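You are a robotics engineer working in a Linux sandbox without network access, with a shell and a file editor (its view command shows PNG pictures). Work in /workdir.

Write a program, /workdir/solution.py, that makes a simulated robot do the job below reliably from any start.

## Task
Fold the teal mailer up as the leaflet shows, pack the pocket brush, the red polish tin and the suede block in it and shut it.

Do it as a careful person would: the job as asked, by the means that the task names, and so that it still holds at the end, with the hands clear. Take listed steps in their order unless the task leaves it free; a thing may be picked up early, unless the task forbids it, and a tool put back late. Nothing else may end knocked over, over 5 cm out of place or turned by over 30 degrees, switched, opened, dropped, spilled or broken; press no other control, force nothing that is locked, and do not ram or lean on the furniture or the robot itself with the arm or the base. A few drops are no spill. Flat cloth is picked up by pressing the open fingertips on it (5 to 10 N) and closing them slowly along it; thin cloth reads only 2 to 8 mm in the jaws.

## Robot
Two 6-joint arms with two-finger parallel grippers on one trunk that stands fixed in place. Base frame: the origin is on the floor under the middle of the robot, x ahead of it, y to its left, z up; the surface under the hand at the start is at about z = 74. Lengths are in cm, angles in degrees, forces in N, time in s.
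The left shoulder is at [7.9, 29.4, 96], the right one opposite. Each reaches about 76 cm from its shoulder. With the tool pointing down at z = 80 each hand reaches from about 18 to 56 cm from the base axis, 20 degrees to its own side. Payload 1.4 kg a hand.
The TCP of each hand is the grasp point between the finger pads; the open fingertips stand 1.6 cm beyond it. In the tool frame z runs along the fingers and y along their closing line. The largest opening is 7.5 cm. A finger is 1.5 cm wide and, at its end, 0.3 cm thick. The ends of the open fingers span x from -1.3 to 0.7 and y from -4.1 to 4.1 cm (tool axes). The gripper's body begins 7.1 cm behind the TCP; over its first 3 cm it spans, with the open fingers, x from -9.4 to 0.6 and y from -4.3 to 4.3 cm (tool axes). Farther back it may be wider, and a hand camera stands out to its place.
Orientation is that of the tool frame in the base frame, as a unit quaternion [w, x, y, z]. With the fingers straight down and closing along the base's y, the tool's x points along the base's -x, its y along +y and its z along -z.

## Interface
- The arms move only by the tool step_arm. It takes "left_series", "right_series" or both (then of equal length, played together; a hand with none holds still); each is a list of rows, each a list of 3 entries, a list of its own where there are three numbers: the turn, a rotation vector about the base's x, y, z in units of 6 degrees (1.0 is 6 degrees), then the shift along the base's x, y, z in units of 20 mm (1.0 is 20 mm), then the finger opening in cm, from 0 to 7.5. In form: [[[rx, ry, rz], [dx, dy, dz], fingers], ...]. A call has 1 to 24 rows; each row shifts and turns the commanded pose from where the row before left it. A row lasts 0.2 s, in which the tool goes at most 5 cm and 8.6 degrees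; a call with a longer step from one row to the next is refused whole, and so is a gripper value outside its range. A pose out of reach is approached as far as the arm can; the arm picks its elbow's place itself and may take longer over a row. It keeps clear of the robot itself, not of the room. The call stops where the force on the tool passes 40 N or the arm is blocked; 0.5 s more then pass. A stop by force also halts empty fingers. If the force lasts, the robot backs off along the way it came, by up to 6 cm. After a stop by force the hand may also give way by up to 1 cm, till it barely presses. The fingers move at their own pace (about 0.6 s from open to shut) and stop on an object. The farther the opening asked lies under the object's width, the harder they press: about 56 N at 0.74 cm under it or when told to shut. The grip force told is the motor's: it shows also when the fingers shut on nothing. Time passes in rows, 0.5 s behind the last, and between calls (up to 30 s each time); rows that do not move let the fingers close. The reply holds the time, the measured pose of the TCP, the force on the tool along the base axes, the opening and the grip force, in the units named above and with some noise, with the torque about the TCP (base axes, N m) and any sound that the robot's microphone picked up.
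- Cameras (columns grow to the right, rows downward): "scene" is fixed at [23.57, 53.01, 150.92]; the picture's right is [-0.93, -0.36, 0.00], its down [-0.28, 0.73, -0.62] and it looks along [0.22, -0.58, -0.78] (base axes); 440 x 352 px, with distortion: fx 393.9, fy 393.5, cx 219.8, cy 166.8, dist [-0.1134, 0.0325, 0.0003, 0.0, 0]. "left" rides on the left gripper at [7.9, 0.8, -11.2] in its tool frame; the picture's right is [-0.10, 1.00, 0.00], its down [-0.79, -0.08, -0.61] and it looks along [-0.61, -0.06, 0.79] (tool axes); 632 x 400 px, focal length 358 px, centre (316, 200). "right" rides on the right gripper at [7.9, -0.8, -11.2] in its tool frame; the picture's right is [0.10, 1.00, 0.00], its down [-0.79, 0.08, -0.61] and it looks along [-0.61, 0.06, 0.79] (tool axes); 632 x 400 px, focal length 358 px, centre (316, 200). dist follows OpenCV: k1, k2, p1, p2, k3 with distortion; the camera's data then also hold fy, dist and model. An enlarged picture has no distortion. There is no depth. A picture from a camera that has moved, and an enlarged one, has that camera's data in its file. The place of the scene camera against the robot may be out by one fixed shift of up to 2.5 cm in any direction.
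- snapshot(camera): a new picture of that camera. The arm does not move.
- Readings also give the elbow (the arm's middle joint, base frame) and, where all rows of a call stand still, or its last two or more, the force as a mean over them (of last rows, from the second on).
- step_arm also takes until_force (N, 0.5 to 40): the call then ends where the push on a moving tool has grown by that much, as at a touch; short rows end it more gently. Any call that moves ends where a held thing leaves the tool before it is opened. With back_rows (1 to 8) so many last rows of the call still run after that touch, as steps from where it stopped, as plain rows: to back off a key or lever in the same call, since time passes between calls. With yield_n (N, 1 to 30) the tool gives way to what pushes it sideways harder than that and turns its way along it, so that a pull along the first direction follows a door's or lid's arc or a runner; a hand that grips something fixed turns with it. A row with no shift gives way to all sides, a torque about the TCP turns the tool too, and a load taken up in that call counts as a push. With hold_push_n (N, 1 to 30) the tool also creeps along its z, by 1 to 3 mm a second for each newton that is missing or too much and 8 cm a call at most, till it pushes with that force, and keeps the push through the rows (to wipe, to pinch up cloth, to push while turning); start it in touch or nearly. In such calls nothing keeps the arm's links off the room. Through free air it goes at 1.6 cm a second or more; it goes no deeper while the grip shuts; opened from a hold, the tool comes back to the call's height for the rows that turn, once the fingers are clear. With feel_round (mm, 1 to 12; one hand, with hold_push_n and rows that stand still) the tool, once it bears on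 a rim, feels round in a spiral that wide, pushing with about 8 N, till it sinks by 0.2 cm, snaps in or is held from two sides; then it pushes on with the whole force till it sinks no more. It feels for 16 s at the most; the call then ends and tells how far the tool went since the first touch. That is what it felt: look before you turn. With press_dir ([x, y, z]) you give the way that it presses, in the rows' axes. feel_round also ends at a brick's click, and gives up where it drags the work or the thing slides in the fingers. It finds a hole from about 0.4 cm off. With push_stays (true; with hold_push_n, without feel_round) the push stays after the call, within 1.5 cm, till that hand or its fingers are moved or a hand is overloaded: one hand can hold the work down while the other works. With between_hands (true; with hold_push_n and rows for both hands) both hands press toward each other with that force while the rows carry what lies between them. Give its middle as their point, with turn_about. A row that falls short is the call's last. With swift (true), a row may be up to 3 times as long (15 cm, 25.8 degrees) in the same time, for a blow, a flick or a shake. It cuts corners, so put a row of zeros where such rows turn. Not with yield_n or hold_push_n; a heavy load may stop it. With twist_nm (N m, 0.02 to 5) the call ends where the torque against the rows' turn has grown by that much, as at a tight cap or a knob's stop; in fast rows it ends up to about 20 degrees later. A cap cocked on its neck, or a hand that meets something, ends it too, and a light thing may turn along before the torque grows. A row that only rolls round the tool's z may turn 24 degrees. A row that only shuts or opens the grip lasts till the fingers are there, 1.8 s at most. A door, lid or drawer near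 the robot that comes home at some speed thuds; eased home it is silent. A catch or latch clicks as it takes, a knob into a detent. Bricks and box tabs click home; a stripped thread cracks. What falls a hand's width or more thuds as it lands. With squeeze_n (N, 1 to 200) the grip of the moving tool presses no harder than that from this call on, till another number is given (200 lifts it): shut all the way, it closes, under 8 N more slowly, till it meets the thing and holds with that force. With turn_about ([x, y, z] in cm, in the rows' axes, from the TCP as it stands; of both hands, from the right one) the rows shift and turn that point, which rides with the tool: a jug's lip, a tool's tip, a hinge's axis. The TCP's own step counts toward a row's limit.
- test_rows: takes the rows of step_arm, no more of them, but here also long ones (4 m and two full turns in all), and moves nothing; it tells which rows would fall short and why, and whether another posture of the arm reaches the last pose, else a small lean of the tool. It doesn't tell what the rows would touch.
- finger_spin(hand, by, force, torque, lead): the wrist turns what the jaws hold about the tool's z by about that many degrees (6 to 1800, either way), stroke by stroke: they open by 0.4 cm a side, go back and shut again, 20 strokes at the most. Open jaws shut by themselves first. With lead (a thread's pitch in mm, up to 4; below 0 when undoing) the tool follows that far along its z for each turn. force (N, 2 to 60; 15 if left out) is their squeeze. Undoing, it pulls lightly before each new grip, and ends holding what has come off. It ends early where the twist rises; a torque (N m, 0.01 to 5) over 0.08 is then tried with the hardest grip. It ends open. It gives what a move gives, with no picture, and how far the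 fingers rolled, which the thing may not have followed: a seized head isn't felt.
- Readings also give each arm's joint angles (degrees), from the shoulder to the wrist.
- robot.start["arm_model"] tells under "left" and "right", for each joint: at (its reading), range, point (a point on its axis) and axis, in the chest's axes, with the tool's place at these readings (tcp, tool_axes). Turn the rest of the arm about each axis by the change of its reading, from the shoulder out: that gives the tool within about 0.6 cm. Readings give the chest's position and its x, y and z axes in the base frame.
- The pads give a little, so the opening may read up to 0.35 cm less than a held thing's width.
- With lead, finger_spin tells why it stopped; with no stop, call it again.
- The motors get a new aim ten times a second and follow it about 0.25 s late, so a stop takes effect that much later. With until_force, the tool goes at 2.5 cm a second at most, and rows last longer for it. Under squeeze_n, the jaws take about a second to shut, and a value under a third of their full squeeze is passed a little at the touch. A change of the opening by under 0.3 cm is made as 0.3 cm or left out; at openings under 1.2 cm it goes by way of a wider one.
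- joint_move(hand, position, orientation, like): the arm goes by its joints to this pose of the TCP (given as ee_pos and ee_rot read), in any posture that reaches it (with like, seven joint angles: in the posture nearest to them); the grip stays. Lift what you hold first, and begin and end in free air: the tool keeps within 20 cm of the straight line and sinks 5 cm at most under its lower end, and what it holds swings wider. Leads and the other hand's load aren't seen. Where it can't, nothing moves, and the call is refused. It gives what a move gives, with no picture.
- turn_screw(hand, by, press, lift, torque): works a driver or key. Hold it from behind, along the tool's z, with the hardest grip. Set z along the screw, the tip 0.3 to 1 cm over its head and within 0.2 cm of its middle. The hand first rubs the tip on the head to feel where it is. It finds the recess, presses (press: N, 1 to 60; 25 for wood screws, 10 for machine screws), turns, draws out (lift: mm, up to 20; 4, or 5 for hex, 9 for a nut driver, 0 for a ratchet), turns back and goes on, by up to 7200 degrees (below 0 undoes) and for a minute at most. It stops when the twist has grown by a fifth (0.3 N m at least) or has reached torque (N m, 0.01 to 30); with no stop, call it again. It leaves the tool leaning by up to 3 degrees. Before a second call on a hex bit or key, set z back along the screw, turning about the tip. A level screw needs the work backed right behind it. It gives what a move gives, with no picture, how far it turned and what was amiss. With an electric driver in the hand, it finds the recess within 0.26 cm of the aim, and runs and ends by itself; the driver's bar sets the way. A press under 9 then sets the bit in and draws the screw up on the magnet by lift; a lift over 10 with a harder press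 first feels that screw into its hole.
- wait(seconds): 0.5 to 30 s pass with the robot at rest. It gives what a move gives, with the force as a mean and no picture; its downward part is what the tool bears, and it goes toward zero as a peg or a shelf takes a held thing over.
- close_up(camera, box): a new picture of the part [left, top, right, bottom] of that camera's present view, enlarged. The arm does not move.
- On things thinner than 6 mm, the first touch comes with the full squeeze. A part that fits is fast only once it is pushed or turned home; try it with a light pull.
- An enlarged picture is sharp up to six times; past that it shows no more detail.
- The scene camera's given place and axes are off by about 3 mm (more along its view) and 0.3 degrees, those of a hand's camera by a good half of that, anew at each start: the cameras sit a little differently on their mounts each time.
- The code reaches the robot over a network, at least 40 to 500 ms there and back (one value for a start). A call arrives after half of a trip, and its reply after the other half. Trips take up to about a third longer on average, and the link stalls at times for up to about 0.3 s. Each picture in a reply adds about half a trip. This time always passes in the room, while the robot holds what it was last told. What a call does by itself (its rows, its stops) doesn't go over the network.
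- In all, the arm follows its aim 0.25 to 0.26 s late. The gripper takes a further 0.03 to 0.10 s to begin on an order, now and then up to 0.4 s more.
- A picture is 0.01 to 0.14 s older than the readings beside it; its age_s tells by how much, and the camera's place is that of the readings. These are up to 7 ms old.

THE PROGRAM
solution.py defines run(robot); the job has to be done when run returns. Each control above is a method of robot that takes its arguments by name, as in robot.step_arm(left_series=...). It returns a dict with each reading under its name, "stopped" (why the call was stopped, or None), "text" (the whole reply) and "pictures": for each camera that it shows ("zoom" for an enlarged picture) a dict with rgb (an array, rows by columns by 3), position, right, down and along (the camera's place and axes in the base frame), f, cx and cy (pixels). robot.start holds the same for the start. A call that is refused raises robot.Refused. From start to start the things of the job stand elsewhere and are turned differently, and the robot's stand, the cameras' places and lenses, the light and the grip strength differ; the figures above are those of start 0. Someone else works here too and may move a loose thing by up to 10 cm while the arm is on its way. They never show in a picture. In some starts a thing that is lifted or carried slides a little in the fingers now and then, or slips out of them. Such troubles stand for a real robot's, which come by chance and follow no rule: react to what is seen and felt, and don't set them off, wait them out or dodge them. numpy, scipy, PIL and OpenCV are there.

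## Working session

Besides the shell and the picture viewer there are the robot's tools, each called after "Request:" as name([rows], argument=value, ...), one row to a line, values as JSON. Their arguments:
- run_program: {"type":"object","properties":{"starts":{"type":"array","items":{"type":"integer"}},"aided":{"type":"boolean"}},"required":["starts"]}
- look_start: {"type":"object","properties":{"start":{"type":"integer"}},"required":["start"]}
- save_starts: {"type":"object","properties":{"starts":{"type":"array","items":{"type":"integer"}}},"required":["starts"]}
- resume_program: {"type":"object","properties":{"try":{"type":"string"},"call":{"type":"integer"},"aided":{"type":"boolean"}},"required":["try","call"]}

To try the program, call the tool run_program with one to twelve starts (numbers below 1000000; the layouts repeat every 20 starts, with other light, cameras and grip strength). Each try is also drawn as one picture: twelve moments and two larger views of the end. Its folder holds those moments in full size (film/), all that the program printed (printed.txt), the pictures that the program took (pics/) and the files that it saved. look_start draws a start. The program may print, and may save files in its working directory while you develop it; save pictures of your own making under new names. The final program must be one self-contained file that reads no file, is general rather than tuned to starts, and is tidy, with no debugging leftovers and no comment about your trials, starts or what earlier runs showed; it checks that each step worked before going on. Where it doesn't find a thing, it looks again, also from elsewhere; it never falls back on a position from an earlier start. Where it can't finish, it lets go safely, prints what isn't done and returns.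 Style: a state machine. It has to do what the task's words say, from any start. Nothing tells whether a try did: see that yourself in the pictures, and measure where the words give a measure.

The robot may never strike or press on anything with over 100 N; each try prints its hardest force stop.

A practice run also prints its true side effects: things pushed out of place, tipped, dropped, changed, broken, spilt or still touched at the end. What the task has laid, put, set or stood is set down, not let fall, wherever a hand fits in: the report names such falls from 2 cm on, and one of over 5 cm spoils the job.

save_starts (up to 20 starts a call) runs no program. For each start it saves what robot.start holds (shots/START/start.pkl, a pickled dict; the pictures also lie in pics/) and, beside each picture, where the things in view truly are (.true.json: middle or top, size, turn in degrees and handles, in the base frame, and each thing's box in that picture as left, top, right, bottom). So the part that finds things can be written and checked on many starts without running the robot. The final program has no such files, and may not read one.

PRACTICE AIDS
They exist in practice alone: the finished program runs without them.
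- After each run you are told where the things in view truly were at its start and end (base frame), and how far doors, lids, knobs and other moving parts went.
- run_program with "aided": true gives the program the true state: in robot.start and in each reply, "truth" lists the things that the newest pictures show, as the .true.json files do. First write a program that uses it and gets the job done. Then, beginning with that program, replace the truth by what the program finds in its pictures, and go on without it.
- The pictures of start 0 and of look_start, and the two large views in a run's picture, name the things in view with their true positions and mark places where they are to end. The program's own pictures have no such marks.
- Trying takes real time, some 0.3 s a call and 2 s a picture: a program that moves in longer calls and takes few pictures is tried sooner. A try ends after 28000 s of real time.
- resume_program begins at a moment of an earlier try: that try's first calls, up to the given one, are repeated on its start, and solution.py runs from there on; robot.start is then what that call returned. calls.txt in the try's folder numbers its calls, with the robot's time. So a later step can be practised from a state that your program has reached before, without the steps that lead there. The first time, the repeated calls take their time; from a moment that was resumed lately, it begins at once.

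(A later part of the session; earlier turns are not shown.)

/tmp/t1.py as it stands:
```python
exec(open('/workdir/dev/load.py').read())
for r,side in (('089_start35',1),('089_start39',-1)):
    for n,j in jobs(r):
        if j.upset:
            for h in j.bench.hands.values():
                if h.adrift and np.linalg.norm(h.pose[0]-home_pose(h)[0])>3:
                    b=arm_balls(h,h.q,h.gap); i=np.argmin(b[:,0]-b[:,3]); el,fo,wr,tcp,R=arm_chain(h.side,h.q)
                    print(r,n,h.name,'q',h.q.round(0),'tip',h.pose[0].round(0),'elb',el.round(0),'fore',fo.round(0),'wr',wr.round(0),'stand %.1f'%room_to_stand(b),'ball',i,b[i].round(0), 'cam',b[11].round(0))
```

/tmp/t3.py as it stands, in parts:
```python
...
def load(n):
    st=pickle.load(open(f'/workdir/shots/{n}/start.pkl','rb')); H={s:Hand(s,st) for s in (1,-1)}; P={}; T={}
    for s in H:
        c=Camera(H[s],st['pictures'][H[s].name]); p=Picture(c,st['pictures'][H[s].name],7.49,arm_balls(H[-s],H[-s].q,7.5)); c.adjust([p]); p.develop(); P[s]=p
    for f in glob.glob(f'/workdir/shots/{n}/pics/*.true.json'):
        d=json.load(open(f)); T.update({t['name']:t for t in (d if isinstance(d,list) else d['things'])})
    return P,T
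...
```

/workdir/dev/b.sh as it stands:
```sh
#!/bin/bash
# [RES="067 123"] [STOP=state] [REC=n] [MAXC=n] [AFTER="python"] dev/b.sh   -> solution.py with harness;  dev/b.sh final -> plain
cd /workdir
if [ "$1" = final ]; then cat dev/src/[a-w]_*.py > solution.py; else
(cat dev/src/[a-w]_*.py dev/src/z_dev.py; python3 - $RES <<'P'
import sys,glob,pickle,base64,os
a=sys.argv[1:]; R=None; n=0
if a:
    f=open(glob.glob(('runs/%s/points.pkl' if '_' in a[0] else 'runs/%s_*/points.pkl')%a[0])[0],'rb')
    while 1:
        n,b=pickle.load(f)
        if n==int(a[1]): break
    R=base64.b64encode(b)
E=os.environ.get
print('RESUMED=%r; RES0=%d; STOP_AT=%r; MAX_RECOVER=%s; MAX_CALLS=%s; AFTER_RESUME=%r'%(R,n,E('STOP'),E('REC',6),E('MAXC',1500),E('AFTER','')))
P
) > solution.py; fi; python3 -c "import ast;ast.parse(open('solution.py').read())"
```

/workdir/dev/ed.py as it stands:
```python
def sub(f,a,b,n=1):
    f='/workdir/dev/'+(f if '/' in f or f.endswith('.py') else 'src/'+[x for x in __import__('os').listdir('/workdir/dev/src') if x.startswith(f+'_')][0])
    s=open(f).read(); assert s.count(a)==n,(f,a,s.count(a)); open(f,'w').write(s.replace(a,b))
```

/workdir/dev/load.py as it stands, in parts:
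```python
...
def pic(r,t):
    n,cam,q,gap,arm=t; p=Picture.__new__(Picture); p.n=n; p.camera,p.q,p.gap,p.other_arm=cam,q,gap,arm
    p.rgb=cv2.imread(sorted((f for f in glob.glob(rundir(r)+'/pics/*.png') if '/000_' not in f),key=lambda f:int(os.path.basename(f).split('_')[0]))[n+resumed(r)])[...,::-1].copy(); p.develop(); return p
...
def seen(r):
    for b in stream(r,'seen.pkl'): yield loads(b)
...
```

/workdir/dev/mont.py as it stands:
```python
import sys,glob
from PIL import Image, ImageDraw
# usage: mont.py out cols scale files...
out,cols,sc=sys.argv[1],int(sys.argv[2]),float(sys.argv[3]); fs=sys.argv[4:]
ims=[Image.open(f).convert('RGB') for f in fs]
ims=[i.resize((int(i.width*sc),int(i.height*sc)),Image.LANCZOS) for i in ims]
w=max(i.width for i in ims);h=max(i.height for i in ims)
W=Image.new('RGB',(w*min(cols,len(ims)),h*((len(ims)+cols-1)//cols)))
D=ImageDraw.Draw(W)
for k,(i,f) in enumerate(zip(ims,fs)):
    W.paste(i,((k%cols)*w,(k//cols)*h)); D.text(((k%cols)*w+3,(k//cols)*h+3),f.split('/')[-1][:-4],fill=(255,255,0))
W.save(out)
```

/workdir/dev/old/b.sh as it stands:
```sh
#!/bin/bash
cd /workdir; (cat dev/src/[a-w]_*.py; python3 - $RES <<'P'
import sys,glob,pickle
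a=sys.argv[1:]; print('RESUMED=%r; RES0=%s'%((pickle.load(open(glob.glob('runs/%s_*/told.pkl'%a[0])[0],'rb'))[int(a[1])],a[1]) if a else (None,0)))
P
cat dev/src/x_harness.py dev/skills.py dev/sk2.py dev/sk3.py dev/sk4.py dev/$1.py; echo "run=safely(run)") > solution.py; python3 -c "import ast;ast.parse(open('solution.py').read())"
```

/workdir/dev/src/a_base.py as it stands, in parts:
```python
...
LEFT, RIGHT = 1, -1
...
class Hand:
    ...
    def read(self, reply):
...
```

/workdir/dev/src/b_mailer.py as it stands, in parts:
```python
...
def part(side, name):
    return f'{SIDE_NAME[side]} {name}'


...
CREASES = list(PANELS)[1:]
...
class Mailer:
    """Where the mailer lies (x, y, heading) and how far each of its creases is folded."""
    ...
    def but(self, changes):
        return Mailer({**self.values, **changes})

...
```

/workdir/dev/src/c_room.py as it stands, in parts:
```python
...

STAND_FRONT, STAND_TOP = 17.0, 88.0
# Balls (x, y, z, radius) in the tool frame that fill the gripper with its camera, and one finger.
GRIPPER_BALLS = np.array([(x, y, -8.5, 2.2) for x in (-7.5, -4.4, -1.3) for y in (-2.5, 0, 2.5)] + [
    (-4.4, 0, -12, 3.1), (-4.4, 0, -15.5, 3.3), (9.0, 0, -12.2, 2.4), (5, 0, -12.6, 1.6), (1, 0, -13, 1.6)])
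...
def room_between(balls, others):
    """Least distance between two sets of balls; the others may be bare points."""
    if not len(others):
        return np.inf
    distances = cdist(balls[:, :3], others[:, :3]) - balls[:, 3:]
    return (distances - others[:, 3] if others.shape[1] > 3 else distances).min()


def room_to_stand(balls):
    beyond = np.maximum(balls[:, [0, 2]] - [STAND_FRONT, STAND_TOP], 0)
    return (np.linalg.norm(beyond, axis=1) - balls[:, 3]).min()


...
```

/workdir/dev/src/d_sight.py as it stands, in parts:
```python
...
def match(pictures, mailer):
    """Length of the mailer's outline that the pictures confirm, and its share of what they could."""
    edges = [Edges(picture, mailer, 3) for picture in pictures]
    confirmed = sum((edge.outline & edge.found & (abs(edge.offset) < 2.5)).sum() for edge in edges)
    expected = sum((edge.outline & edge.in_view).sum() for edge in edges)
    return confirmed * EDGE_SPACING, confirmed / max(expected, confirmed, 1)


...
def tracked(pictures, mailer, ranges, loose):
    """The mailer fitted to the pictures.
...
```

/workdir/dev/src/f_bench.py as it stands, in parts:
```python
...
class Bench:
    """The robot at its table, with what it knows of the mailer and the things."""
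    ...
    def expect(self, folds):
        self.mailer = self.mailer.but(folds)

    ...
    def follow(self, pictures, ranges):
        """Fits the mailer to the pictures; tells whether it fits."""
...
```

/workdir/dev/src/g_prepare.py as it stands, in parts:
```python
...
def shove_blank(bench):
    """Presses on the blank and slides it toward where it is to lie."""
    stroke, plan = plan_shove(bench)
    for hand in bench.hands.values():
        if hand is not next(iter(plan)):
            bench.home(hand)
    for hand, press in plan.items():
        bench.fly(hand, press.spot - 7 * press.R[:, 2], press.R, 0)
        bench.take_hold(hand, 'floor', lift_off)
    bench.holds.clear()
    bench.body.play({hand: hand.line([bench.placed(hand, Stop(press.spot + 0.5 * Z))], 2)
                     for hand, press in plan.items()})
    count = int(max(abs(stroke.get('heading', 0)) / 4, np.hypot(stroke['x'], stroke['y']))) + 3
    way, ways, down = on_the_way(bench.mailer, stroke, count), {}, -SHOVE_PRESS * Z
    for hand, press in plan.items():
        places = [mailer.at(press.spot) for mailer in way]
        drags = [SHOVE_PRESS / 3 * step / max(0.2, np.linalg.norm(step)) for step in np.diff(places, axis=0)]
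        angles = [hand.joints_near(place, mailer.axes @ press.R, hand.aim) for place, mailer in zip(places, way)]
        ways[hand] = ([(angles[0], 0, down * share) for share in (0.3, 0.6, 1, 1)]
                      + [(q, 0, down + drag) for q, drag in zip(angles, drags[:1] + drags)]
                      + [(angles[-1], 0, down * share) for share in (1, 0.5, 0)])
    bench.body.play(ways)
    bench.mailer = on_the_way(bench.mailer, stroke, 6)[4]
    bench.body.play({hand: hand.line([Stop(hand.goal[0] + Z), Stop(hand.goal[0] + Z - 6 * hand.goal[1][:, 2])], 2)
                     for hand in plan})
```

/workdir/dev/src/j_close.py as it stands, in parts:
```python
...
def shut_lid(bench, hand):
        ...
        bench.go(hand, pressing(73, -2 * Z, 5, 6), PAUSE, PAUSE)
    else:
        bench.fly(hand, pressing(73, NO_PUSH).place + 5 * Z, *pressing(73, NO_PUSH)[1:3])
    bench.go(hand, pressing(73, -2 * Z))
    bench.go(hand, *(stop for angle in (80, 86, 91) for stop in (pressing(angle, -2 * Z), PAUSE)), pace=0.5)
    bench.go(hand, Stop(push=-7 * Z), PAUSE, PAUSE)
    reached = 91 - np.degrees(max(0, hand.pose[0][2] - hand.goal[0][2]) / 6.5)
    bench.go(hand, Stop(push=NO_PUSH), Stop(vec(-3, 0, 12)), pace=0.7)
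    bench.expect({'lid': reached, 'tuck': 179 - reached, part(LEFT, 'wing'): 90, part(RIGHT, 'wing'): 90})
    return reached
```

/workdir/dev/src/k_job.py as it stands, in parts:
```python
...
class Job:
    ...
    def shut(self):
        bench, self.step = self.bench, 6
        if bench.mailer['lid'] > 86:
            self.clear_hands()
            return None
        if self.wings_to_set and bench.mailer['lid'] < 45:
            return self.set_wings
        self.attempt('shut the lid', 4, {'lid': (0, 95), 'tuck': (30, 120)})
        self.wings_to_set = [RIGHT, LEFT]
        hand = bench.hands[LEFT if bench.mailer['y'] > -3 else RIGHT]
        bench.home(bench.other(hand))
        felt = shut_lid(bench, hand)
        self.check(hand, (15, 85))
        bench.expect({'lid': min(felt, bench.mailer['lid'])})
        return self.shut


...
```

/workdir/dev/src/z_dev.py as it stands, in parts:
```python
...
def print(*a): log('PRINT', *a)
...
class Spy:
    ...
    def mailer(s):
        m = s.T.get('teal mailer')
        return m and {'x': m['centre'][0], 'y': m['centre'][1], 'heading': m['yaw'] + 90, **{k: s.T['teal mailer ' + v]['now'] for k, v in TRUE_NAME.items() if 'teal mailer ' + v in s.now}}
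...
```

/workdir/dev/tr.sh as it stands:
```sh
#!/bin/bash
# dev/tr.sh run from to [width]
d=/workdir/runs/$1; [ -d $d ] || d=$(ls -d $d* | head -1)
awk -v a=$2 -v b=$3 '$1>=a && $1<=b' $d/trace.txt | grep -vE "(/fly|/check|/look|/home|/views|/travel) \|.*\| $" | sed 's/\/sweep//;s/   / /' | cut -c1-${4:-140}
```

View /workdir/runs/089_start35/film.png

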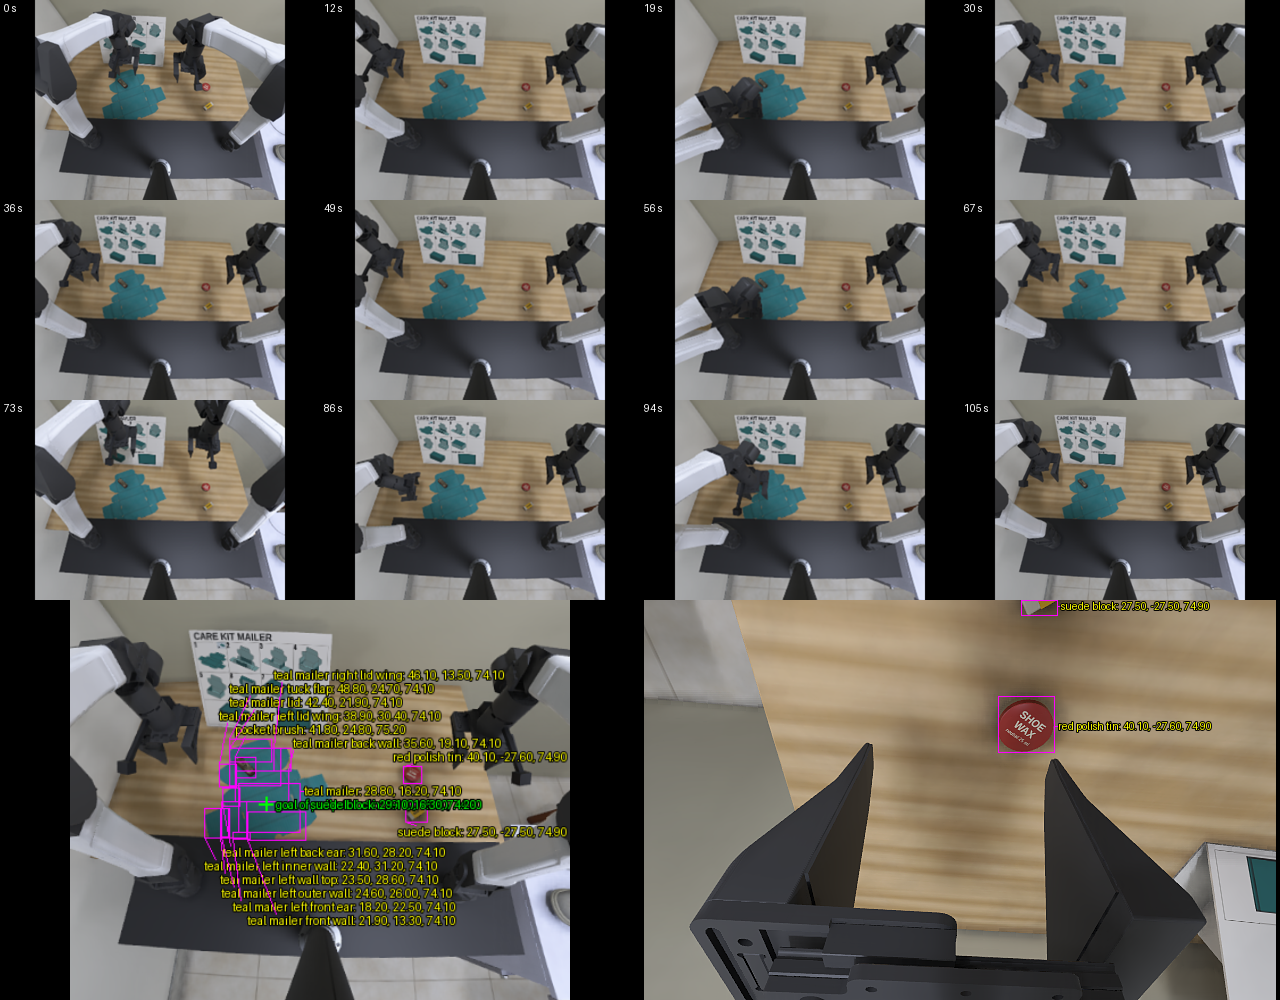

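```bash
cd /workdir && python3 - <<'E'
exec(open('/workdir/dev/ed.py').read())
sub('c', """STAND_FRONT, STAND_TOP = 17.0, 88.0
""", """STAND_FRONT, STAND_TOP = 17.0, 88.0
SHOULDER_BALLS = np.array([(7.5, 30 * side, z, 5.5) for side in (LEFT, RIGHT) for z in (91, 96, 100)])
""")
sub('c', """    return (np.linalg.norm(beyond, axis=1) - balls[:, 3]).min()
""", """    return min((np.linalg.norm(beyond, axis=1) - balls[:, 3]).min(), room_between(balls, SHOULDER_BALLS))
""")
E
python3 /tmp/t1.py | cut -c1-40,105-140 | grep -v "39 1.. left"; dev/tr.sh 089_start39 84 106 170
```

```text
089_start35 22 left q [ -5. -19. 136.  5 32. 115.] wr [ 25.  32. 108.] stand
089_start35 52 left q [ -5. -19. 136.  5 32. 115.] wr [ 25.  32. 108.] stand
089_start35 79 left q [ -6. -19. 136.  5 32. 115.] wr [ 25.  32. 108.] stand
089_start39 109 right q [  6. -13. 140.  25. -28. 112.] wr [ 26. -28. 105.] 
089_start39 122 right q [ 11. -16. 137.  25. -26. 114.] wr [ 25. -26. 107.] 
089_start39 135 right q [ 11. -15. 136.  25. -26. 114.] wr [ 26. -26. 107.] 
089_start39 148 right q [ 11. -15. 137.  25. -26. 114.] wr [ 26. -26. 106.] 
089_start39 413 right q [ 18. -15. 137.  24. -24. 113.] wr [ 25. -24. 106.] 
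90  calibrate_on_blank brush[61.5 28.9 65.8]d[0.2 0.4 0.8] tin[33.4 -30.5 9.7]d[0.7 0.2 0 ] block[50.9 -18.9 139.2]d[1.5 -0.8 -64.8] [-0.5 -0.1 0.1 0.3 -2 -0.6] [0 0.2 0.
90 STATE clear_way t=148 
92  locate brush[61.5 28.9 65.8]d[0.2 0.4 0.8] tin[33.5 -30.7 0.8]d[0.8 0 0 ] block[50.9 -18.9 139.2]d[1.5 -0.8 -64.8]
92  pick red polish tin right cost 0.7 lean 20 out 101 open 7.5
95 pick_up:11 |r e[0 -0.3 -0.2] F[1 0 -4] g7.5 | tin[28 -27.3 74.9 90 0 ]
96 pick_up:12 |r e[-0.1 -0.2 -0.2] F[1 0 -6] g7.5 | tin[25.9 -25.8 74.9 90 0 ]
97 pick_up:13 |r e[0 -0.5 -0.5] F[0 0 0] g0.0 | 
98 let_go:5 |r e[0 -0.5 -0.5] F[0 0 0] g1.6 | 
99 let_go:6 |r e[0 0.2 0.1] F[0 0 3] g1.6 | 
99 SETBACK the fingers missed the red polish tin ['advance', 'clear_way', 'put_aside', 'pick_up']
99 STATE clear_way t=172 upset
100 clear_hands:11 |r e[0 0.2 0.1] F[0 -1 3] g1.6 | 
101 clear_hands:12/back_off |r e[-0.2 0 0 ] F[0 -1 5] g1.6 | 
106  saw recover:10/check [35.9 5.1 270.7] d[0.5 0 -0.3]  m174/1.00 0.1s
106 STATE clear_way t=184 
```

```bash
cd /workdir && dev/tr.sh 089_start20 505 560 170 | grep -v "^[0-9]* STATE"
```

```text
505 fold_tuck:6 |l e[1.2 0.1 0.1] F[-3 -1 -4] g0.0 | T=31
506 fold_tuck:6 |l e[0.9 0.1 0 ] F[-3 -1 -4] g0.0 | T=35
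507 fold_tuck:6 |l e[0.5 0.1 -0.2] F[-3 0 -3] g0.0 | L=1 T=74
508 fold_tuck:6 |l e[-0.8 0.5 -0.9] F[1 -1 -4] g0.0 | T=105
509 fold_tuck:6 |l e[-0.2 0.4 -0.8] F[1 -2 -4] g0.0 | T=120
510 fold_tuck:6 |l e[0.1 0.4 -0.6] F[1 -1 -2] g0.0 | T=132
511 fold_tuck:7 |l e[0.1 0.2 -0.2] F[-1 1 2] g0.0 | T=69
515  saw fold_flaps:19/check [43.5 0.4 -3.4] d[-0.4 0 0.6] T=68(69) m90/0.85 1.2s
516 slip_off:1 |r e[0.1 -0.3 0 ] F[2 4 -2] g6.3 | M[44.2 0.4 0.1 -2 0 ] RW=104 brush[45.1 5 75.2 -1 0 ] tin[45.5 0.7 75.1 82 0 ] block[44.4 -4.7 75.1 -1 0 ]
517 slip_off:3 |r e[0 -0.1 0 ] F[1 0 1] g6.3 | 
522  saw fold_flaps:19/check [43.8 0.4 -1.6] d[-0.4 0 0.4] L=1(0) RW=103(104) m116/0.91 0.5s
526  saw set_wings:6/check [43.8 0.5 -1.9] d[-0.4 0.1 0.1] RW=103(104) m121/0.97 0.2s
529 spread_wing:6 |r e[0 -0.5 -0.2] F[-1 0 0] g0.0 | 
530 spread_wing:7 |r e[-0.1 -0.3 -0.1] F[-3 0 2] g0.0 | RW=96
531 spread_wing:8 |r e[0.1 -0.3 0 ] F[-5 -1 3] g0.0 | 
536  saw set_wings:6/check [43.8 0.5 -1.8] d[-0.4 0.1 0.2] RW=95(96) m122/0.97 0.2s
541  saw set_wings:6/check [43.8 0.3 -1.8] d[-0.4 -0.1 0.2] LW=90(91) m136/0.93 0.2s
544 shut_lid:26 |l e[0 -0.1 0.2] F[0 -1 -1] g3.8 | T=72
545 shut_lid:28 |l e[-1.1 0.6 -1.7] F[1 0 -3] g3.1 | M[44 0.6 0.1 -2 0 ] B=92 L=78 T=119 brush[44.9 5.2 75.2 -2 0 ] tin[45.3 0.9 75.1 82 0 ] block[44.1 -4.5 75.1 -2 0 ]
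546 shut_lid:31 |l e[-0.8 0.5 -1.1] F[0 0 -3] g3.4 | L=81 T=114
547 shut_lid:32 |l e[0.1 0.7 -0.4] F[-1 -1 0] g5.0 | M[43.6 0.7 0.1 -5 0 ] L=75 T=101 brush[44.6 5.3 75.2 -4 0 ] tin[44.9 1 75.1 79 0 ] block[43.5 -4.3 75.1 -5 0 ]
548 shut_lid:35 |l e[0.3 0.6 -0.5] F[-1 0 1] g5.0 | 
549 shut_lid:36 |l e[0.3 0.4 0 ] F[-1 -1 -5] g5.0 | L=92 T=88
550 shut_lid:37 |l e[0.3 0.4 -0.1] F[-1 -2 -10] g5.0 | 
551 shut_lid:39 |l e[0 0.1 -0.1] F[0 0 3] g5.0 | L=88 T=92
555  saw shut:12/check [43 0.8 -5 ] d[-0.5 0.1 0 ] L=94(88) T=90(92) m94/0.94 0.5s
556 clear_hands:11 |l e[0.2 0 -0.1] F[0 0 -1] g7.5 | 
557 clear_hands:12/back_off |l e[0.2 0 0.1] F[0 -1 -2] g7.5 | 
558 DONE t=1311 {'X': 44, 'Y': 1, 'H': -5, 'LO': 90, 'LT': 92, 'LI': 88, 'LFE': 89, 'LBE': 89, 'LW': 91, 'RO': 90, 'RT': 91, 'RI': 88, 'RFE': 89, 'RW': 96}
```

```bash
cd /workdir && grep -h "saw shut" runs/089*/log.txt | cut -c1-120; ls runs/089_start20/pics/*.png | tail -3; ls runs/089_start21/pics/*.png | tail -2;  python3 dev/mont.py view/a.png 2 1 $(ls runs/089_start20/pics/*.png | tail -2) $(ls runs/089_start21/pics/*.png | tail -2)
```

```text
555  saw shut:12/check [43 0.8 -5 ] d[-0.5 0.1 0 ] L=94(88) T=90(92) m94/0.94 0.5s
467  saw shut:12/check [44.4 1 356.3] d[-0.2 0 0.3] L=95(92) T=90(88) m108/0.98 0.5s
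539  saw shut:12/check [43.8 -0.7 355.6] d[-0.7 -0.4 -0.4] L=94(91) T=105(88) LT=90(95) LI=90(84) RT=90(94) m93/0.95 0.6
523  saw shut:12/check [42.9 0.4 1.6] d[-0.4 0.2 -0.4] L=86(91) T=122(88) RT=90(95) m102/0.81 1.7s
532  saw shut:12/check [42.8 0.4 1.4] d[-0.5 0.2 -0.6] L=86(91) T=123(88) RT=90(95) m89/0.81 1.9s
541  saw shut:12/check [42.8 0.3 1.6] d[-0.5 0.1 -0.4] L=91(90) T=125(89) RT=90(95) m74/0.71 1.6s
500  saw shut:12/check [43.3 -0.5 357 ] d[-0.1 0.2 0 ] L=94(91) T=95(88) LT=90(95) LI=90(84) m94/0.95 0.6s
564  saw shut:12/check [43.1 -0.3 -1.5] d[0 -0.2 -0.5] L=95(91) T=80(88) RT=90(96) m98/0.86 0.6s
543  saw shut:12/check [42.4 1 0 ] d[-0.5 -0.1 0 ] L=85(91) T=117(88) RT=90(95) m108/0.94 0.6s
552  saw shut:12/check [42.4 1 -0.2] d[-0.5 -0.1 -0.2] L=86(91) T=121(88) RT=90(95) m106/0.95 0.5s
561  saw shut:12/check [42.4 1 -0.2] d[-0.5 0 -0.2] L=91(91) T=84(88) RT=90(95) m104/0.95 0.5s
524  saw shut:12/check [43.7 -0.6 360.6] d[-0.5 0.2 0.6] L=95(91) T=80(88) m100/0.87 0.6s
runs/089_start20/pics/600_right.png
runs/089_start20/pics/612_left.png
runs/089_start20/pics/614_left.png
runs/089_start21/pics/518_left.png
runs/089_start21/pics/520_left.png
```

View /workdir/view/a.png

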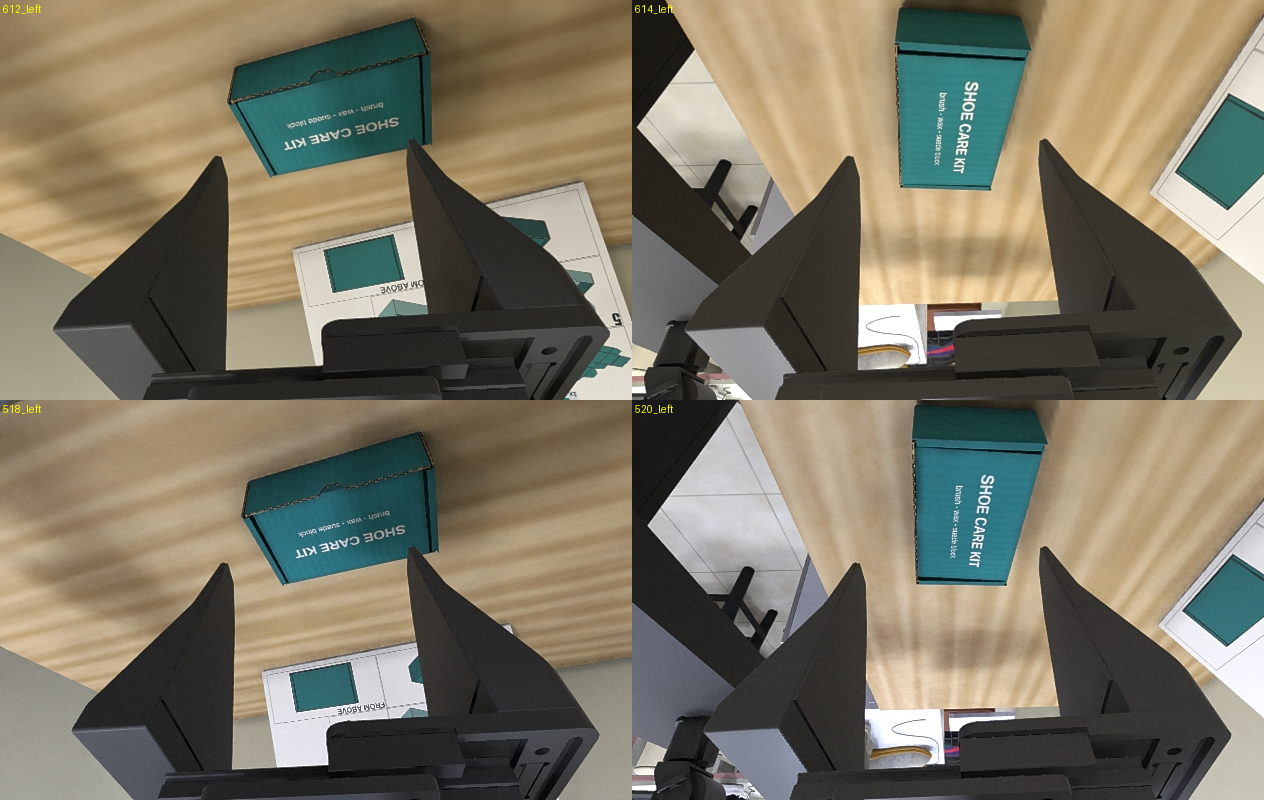

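```bash
cd /workdir && sed -n 95,263p dev/src/d_sight.py
```

```text
    def develop(self):
        """Works the picture out with what is now known of its camera."""
        self.eye, self.axes = self.camera.pose_at(self.q)
        gripper, self.hidden = self.robot_masks()
        red, green, blue = cv2.split(cv2.GaussianBlur(np.float32(self.rgb * self.camera.gains), (0, 0), 0.7))
        cool, warm = (green - red) / (green + red + 12), (red - blue) / (red + blue + 12)
        light = (red + green + blue) / 3
        woody = (abs(cv2.blur(cool, (3, 3)) + 0.115) < 0.039) & (abs(cv2.blur(warm, (3, 3)) - 0.31) < 0.095)
        usual = np.percentile(light[woody & ~self.hidden], 65) if (woody & ~self.hidden).mean() > 0.02 else 130
        around = cv2.morphologyEx(np.minimum(light, np.float32(usual)), cv2.MORPH_CLOSE, np.ones((75, 75)))
        self.teal = (cool > 0.12) & ~gripper
        self.wood = woody & (light > 0.52 * around) & (light > 0.35 * usual) & ~self.hidden
        self.red = (cool < -0.27) & (light > 0.2 * usual) & ~self.hidden
        self.yellow = (warm > 0.5) & (cool > -0.22) & (light > 0.27 * usual) & ~self.hidden
        self.dark = (light < 0.68 * usual) & ~(self.wood | self.teal | self.red | self.yellow | self.hidden)
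        self.backdrop = (cool < 0.08) & (light > 0.45 * usual) & ~self.hidden
        self.tealness = (green - red) / np.float32(usual)
        self.evidence = cv2.resize(np.float32(self.teal) - self.backdrop, None, fx=0.5, fy=0.5,
                                   interpolation=cv2.INTER_AREA)

    def robot_masks(self):
        """Where the picture's own gripper shows, and where that or the other arm does."""
        gripper, arm = np.zeros((2, *self.rgb.shape[:2]), np.uint8)
        fill(gripper, hull(self.camera.own_pixels(BODY_CORNERS)))
        for corners, side in itertools.product(FINGER_CORNERS, (1, -1)):
            fill(gripper, hull(self.camera.own_pixels((corners + self.gap / 2 * Y) * [1, side, 1])))
        centres = (self.other_arm[:, :3] - self.eye) @ self.axes
        for centre, radius in zip(centres, self.other_arm[:, 3]):
            if centre[2] > radius + 2:
                size = self.camera.focal * (radius + 0.5) * np.linalg.norm(centre) / centre[2] ** 2
                cv2.circle(arm, np.int32(self.camera.pixels(centre)).tolist(), int(size), 1, -1)
        return gripper > 0, grown(gripper, 4) | (arm > 0)

    def pixels(self, points):
        return self.camera.pixels((points - self.eye) @ self.axes)

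    def screened(self, mailer, place):
        """Where the robot, or card that stands before this place, hides what lies there."""
        canvas = np.uint8(self.hidden)
        for outline, R, shift in zip(mailer.outlines(), mailer.turns, mailer.shifts):
            if ((self.eye - shift) @ R[:, 2]) * ((place - shift) @ R[:, 2]) < 0:
                fill(canvas, self.pixels(outline))
        return canvas > 0

    def ground(self, pixel, height=0.0):
        """The place at this height over the table that shows at the pixel."""
        ray = self.axes @ np.append((pixel - self.camera.centre) / self.camera.focal, 1)
        return self.eye + ray * (TABLE + height - self.eye[2]) / min(ray[2], -0.05)


# ---------------------------------------------------------------- following the mailer

def silhouette(picture, mailer, shape, scale, border=(0, 0)):
    canvas = np.zeros(shape, np.uint8)
    for outline in mailer.outlines():
        fill(canvas, (picture.pixels(outline) + 0.5) * scale - 0.5 + border)
    return canvas


def aligned(picture, mailer, turns):
    """The mailer shifted, and turned by one of the turns, so that it best covers the picture's teal."""
    evidence = cv2.resize(picture.evidence, None, fx=0.5, fy=0.5, interpolation=cv2.INTER_AREA)
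    border = np.array([60, 45])
    rows, columns = np.indices(2 * border[::-1] + 1)
    farness = np.hypot(columns - border[0], rows - border[1])
    options = []
    for twist in turns:
        turned = mailer.moved({'heading': twist})
        cover = silhouette(picture, turned, evidence.shape + 2 * border[::-1], 0.25, border)
        scores = cv2.matchTemplate(np.float32(cover), evidence, cv2.TM_CCORR) - farness
        row, column = np.unravel_index(scores.argmax(), scores.shape)
        options.append((scores.max() - abs(wrapped(twist)) / 10, twist, 4 * (border - [column, row])))
    _, twist, shift = max(options, key=lambda option: option[0])
    middle = mailer.points().mean(axis=0)
    step = picture.ground(picture.pixels(middle) + shift, middle[2] - TABLE) - middle
    return mailer.moved({'x': step[0], 'y': step[1], 'heading': twist})


class Edges:
    """The mailer's edges that a picture should show, each with the nearest one that it does show."""

    def __init__(self, picture, mailer, reach):
        rays = picture.eye - mailer.points(EDGE_PANEL, EDGE_PLACE)
        facing = (rays * mailer.turns[EDGE_PANEL, :, 2]).sum(axis=1) / np.linalg.norm(rays, axis=1)
        before = mailer.first_hit(picture.eye, mailer.points(EDGE_PANEL, EDGE_PLACE - 0.15 * EDGE_OUT))
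        beyond = mailer.first_hit(picture.eye, mailer.points(EDGE_PANEL, EDGE_PLACE + 0.4 * EDGE_OUT))
        keep = (abs(facing) > 0.12) & (before > -0.1) & (abs(beyond) > 0.15) & (rays @ picture.axes[:, 2] < -5)
        self.picture, self.panel, out = picture, EDGE_PANEL[keep], EDGE_OUT[keep]
        self.place = EDGE_PLACE[keep] + np.sign(facing[keep, None]) * CARD / 2 * Z
        self.outline = np.isinf(beyond[keep])

        pixels, ahead, outward = (picture.pixels(mailer.points(self.panel, self.place + 0.05 * step))
                                  for step in (0, np.cross(Z, out), out))
        across = (ahead - pixels)[:, ::-1] * [1, -1]
        across *= np.sign((across * (outward - pixels)).sum(axis=1, keepdims=True))
        self.across = across / (np.linalg.norm(across, axis=1, keepdims=True) + 1e-9)

        steps = np.arange(-reach - 4, reach + 5)
        line = pixels[:, None] + steps[:, None] * self.across[:, None]
        tealness, teal, backdrop = (sampled(picture.tealness, line, 1), sampled(picture.teal, line),
                                    sampled(picture.backdrop, line))
        fall = np.pad(tealness[:, :-2] - tealness[:, 2:], ((0, 0), (1, 1)))
        fall = np.where(self.outline[:, None], fall, abs(fall))
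        plausible = teal[:, 1:-7] & np.where(self.outline[:, None], backdrop[:, 8:], teal[:, 8:])
        peaks = plausible & (fall[:, 4:-4] >= fall[:, 3:-5]) & (fall[:, 4:-4] >= fall[:, 5:-3])
        best = (np.where(peaks, fall[:, 4:-4], 0) / (1 + (steps[4:-4] / reach) ** 2)).argmax(axis=1)
        index = np.arange(len(best))
        low, top, high = (fall[index, best + k] for k in (3, 4, 5))
        self.offset = best - reach + np.clip(0.5 * (low - high) / (low - 2 * top + high - 1e-9), -0.5, 0.5)
        self.target = pixels + self.offset[:, None] * self.across
        self.strength = np.where(peaks[index, best], top, 0)
        self.found = self.strength > 0.04
        known = teal | backdrop
        self.in_view = known[:, reach - 1] & known[:, reach + 9]

    def misses(self, mailer):
        """By how many pixels each edge of this mailer misses the one found for it."""
        return ((self.picture.pixels(mailer.points(self.panel, self.place)) - self.target) * self.across).sum(axis=1)


def refined(pictures, mailer, spreads, reaches):
    """Fits the values named in spreads to the pictures' edges. Returns the mailer and the information on them."""
    prior = np.diag(1 / np.array(list(spreads.values())) ** 2)
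    start, information = mailer, prior
    for reach in reaches:
        edges = [Edges(picture, mailer, reach) for picture in pictures]
        trust = np.concatenate([edge.found * np.where(edge.outline, 1, 0.4 * (reach < 8)) for edge in edges])
        misses, *nudged = (np.concatenate([edge.misses(option) for edge in edges])
                           for option in [mailer] + [mailer.moved({name: 0.01}) for name in spreads])
        slopes, scale = (np.array(nudged) - misses).T / 0.01, max(0.8, reach / 4)
        gone, step = np.array([mailer[name] - start[name] for name in spreads]), np.zeros(len(spreads))
        for _ in range(6):
            weights = trust / (1 + ((misses + slopes @ step) / scale) ** 2) / (2 * scale) ** 2
            information = slopes.T @ (slopes * weights[:, None]) + prior
            step = -np.linalg.solve(information, slopes.T @ (weights * misses) + prior @ gone)
        mailer = mailer.moved(dict(zip(spreads, step)))
    return mailer, information


def match(pictures, mailer):
    """Length of the mailer's outline that the pictures confirm, and its share of what they could."""
    edges = [Edges(picture, mailer, 3) for picture in pictures]
    confirmed = sum((edge.outline & edge.found & (abs(edge.offset) < 2.5)).sum() for edge in edges)
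    expected = sum((edge.outline & edge.in_view).sum() for edge in edges)
    return confirmed * EDGE_SPACING, confirmed / max(expected, confirmed, 1)


def agreement(picture, mailer):
    """How well the mailer explains the picture, in square centimetres."""
    per_cm = picture.camera.focal / 2 / np.linalg.norm(mailer.place - picture.eye)
    covered = (silhouette(picture, mailer, picture.evidence.shape, 0.5) * picture.evidence).sum() / per_cm ** 2
    edges = Edges(picture, mailer, 3)
    return covered + 0.6 * EDGE_SPACING * ((np.minimum(edges.strength / 0.12, 1) - 0.4) * edges.in_view).sum()


def tracked(pictures, mailer, ranges, loose):
    """The mailer fitted to the pictures.

    The creases in ranges may stand anywhere within theirs; the loose ones may be a little off.
    """
    spreads = {'x': 1.0, 'y': 1.0, 'heading': 3.0, **dict.fromkeys(loose, 2.5), **dict.fromkeys(ranges, 5.0)}
    mailer, _ = refined(pictures, mailer, spreads, (20, 12, 7))
    for _ in range(2 if ranges else 0):
        for name, (low, high) in ranges.items():
            options = [mailer] + [mailer.but({name: angle}) for angle in np.arange(low, high + 1, 5.0)]
            mailer = max(options, key=lambda option: sum(agreement(picture, option) for picture in pictures))
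        mailer, _ = refined(pictures, mailer, spreads, (10, 6))
    return refined(pictures, mailer, spreads, (4, 3))[0]
```

```bash
cd /workdir && cat > /tmp/t2.py <<'E'
exec(open('/workdir/dev/load.py').read())
import sys
for s in (20,21,24,25,29,33,34,36):
    r='089_start%d'%s
    for rec in seen(r):
        _,n,ps,before,ranges,locked,after,t=rec
        if ranges.get('lid')!=(0,95): continue
        P=[pic(r,p) for p in ps]; b=Bench.__new__(Bench); o=[]
        for ch,rg,lk in (({'back':91.5},{'lid':(0,95)},locked),({'back':91.5},{'lid':(0,95)},set(locked)|{'tuck','left wing','right wing'}),({'back':91.5},{'lid':(0,95),'tuck':(30,100)},locked)):
            b.mailer=Mailer(before).but(ch); b.locked=lk
            ok=Bench.follow.__closure__[1].cell_contents(b,P,rg) if 0 else None
            loose=[k for k in CREASES if b.mailer[k] and k not in lk]
            m=tracked(P,b.mailer,rg,loose); o.append('L%.0f T%.0f m%.0f/%.2f'%(m['lid'],m['tuck'],*match(P,m)))
        print(s,n,'true',round(t['lid']),'| was %.0f'%after['lid'],'|',' | '.join(o))
E
python3 /tmp/t2.py
```

```text
20 555 true 88 | was 94 | L89 T88 m99/0.88 | L89 T88 m99/0.88 | L88 T85 m107/0.93
21 467 true 92 | was 95 | L89 T88 m108/0.95 | L89 T88 m108/0.95 | L89 T85 m108/0.95
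24 539 true 91 | was 94 | L89 T88 m106/0.98 | L89 T88 m106/0.98 | L89 T90 m106/0.98
25 523 true 91 | was 86 | L87 T88 m99/0.79 | L87 T88 m99/0.79 | L88 T85 m112/0.84
25 532 true 91 | was 86 | L88 T88 m105/0.88 | L88 T88 m105/0.88 | L88 T87 m105/0.88
25 541 true 90 | was 91 | L88 T88 m101/0.87 | L88 T88 m101/0.87 | L88 T90 m101/0.87
29 500 true 91 | was 94 | L89 T88 m105/0.95 | L89 T88 m105/0.95 | L89 T88 m105/0.95
33 564 true 91 | was 95 | L89 T88 m104/0.94 | L89 T88 m104/0.94 | L89 T88 m104/0.94
34 543 true 91 | was 85 | L89 T88 m112/0.96 | L89 T88 m112/0.96 | L89 T88 m112/0.96
34 552 true 91 | was 86 | L89 T88 m105/0.89 | L89 T88 m105/0.89 | L89 T90 m106/0.89
34 561 true 91 | was 91 | L89 T88 m106/0.96 | L89 T88 m106/0.96 | L89 T90 m106/0.96
36 524 true 91 | was 95 | L89 T88 m109/0.97 | L89 T88 m109/0.97 | L89 T88 m109/0.97
```

```bash
cd /workdir && python3 - <<'E'
exec(open('/workdir/dev/ed.py').read())
sub('j', """    bench.expect({'lid': reached, 'tuck': 179 - reached, part(LEFT, 'wing'): 90, part(RIGHT, 'wing'): 90})
""", """    bench.expect({'back': 91.5, 'lid': reached, 'tuck': 179 - reached, part(LEFT, 'wing'): 90, part(RIGHT, 'wing'): 90})
""")
sub('k', """{'lid': (0, 95), 'tuck': (30, 120)})""", """{'lid': (0, 95), 'tuck': (30, 100)})""")
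sub('k', """if bench.mailer['lid'] > 86:""", """if bench.mailer['lid'] > 85:""")
E
for s in 20 21 25 36; do grep -B2 -A1 -m1 "STOP" runs/089_start$s/trace.txt | cut -c1-210; echo; done; dev/tr.sh 089_start24 362 380 150
```

```text
83   shove_blank:7/fly |r e[-0.1 0 -0.2] F[0 0 -2] g0.0 | 
84   shove_blank:10 |l e[0 0.2 -0.1] F[0 0 0] g0.0 |r e[0.1 0.1 -0.3] F[1 0 -5] g0.0 | 
85 STOP stopped in row 24 (left hand): the arm was blocked (hand on something outside); the commanded pose is now the measured one
85   shove_blank:21 |l e[0 0 0] F[0 0 0] g0.0 |r e[0 0 0] F[0 0 0] g0.0 | M[31.5 1.7 0.1 44 0 ]

49   shove_blank:7/fly |r e[-0.4 -0.2 0 ] F[-1 -1 2] g0.0 | 
50   shove_blank:10 |l e[-0.3 0.1 -0.1] F[0 0 0] g0.0 |r e[0 -0.2 -0.2] F[0 0 -1] g0.0 | 
51 STOP stopped in row 24 (right hand): the arm was blocked (hand on something outside); the commanded pose is now the measured one
51   shove_blank:21 |l e[0 0 0] F[0 0 0] g0.0 |r e[0 0 0] F[0 0 0] g0.0 | M[37.7 -0.7 0.1 -58 0 ]

63   shove_blank:7/fly |r e[0 0.3 -0.1] F[1 0 -1] g0.0 | 
64   shove_blank:10 |l e[-0.1 0.1 -0.2] F[-1 0 3] g0.0 |r e[0.2 0.1 0.4] F[1 0 -2] g0.0 | 
65 STOP stopped in row 24 (right hand): the arm was blocked (hand on something outside); the commanded pose is now the measured one
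65   shove_blank:21 |l e[0 0 0] F[0 0 0] g0.0 |r e[0 0 0] F[0 0 0] g0.0 | M[40 15.2 0.1 56 0 ]

77   shove_blank:7/fly |r e[-0.1 0 0 ] F[0 1 -1] g0.0 | 
78   shove_blank:10 |l e[-0.2 0.1 -0.2] F[2 0 -3] g0.0 |r e[0 0 0] F[0 1 -2] g0.0 | 
79 STOP stopped in row 24 (right hand): the arm was blocked (hand on something outside); the commanded pose is now the measured one
79   shove_blank:21 |l e[0 0 0] F[0 0 0] g0.0 |r e[0 0 0] F[0 0 0] g0.0 | M[36.5 1.3 0.1 -79 0 ]

363  saw views_into_box:6 [44.2 -0.3 357.9] d[-0.6 -0.6 -1.1] LT=90(96) LI=90(84) RT=90(95) m42/0.93 0.0s
366  saw views_into_box:6 [44.1 -0.2 358.3] d[-0.7 -0.5 -0.7] LT=90(96) RT=90(95) RI=90(85) m54/0.87 0.0s
366  saw views_into_box:14 [44.1 -0.3 358.2] d[-0.7 -0.6 -0.8] LT=90(96) RT=90(95) RI=90(85) m96/0.88 0.0s
366  inspect_box brush[44.9 4.7 -6.4]*d[-0.6 -0.6 -4.4] tin[45.4 -0.2 45.5]*d[-0.7 -0.5 0 ] block[70.2 -21.7 126.3]d[-0.7 -1.1 11.3]
368  locate brush[44.9 4.7 -6.4]*d[-0.6 -0.6 -4.4] tin[45.4 -0.2 45.5]*d[-0.7 -0.5 0 ] block[68.8 -22 111.8]d[-2.1 -1.4 -3.2]
368  pick suede block right cost 2.1 lean 40 out -158 open 7.5
370 SETBACK the suede block has been moved ['advance', 'pack_things', 'put_aside', 'pick_up']
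370 STATE pack_things t=690 upset
371 clear_hands:11 |r e[-0.1 0.1 -0.6] F[-1 0 2] g7.5 | 
372 clear_hands:12/back_off |r e[0 0.2 -0.3] F[-2 -1 2] g7.5 | 
377  saw recover:10/check [44.2 -0.4 358.3] d[-0.6 -0.7 -0.7] LT=90(96) RT=90(95) RI=90(85) m143/0.87 0.0s
377 STATE pack_things t=701 
380  saw views_into_box:6 [44.1 -0.3 357.9] d[-0.7 -0.6 -1.1] LT=90(96) LI=90(84) RT=90(95) m42/0.92 0.0s
```

```bash
cd /workdir && python3 - <<'E'
exec(open('/workdir/dev/ed.py').read())
sub('g', """    count = int(max(abs(stroke.get('heading', 0)) / 4, np.hypot(stroke['x'], stroke['y']))) + 3
""", """    count = min(17, int(max(abs(stroke.get('heading', 0)) / 4, np.hypot(stroke['x'], stroke['y']))) + 3)  # in one call
""")
E
dev/b.sh
```

```text
(no output)
```

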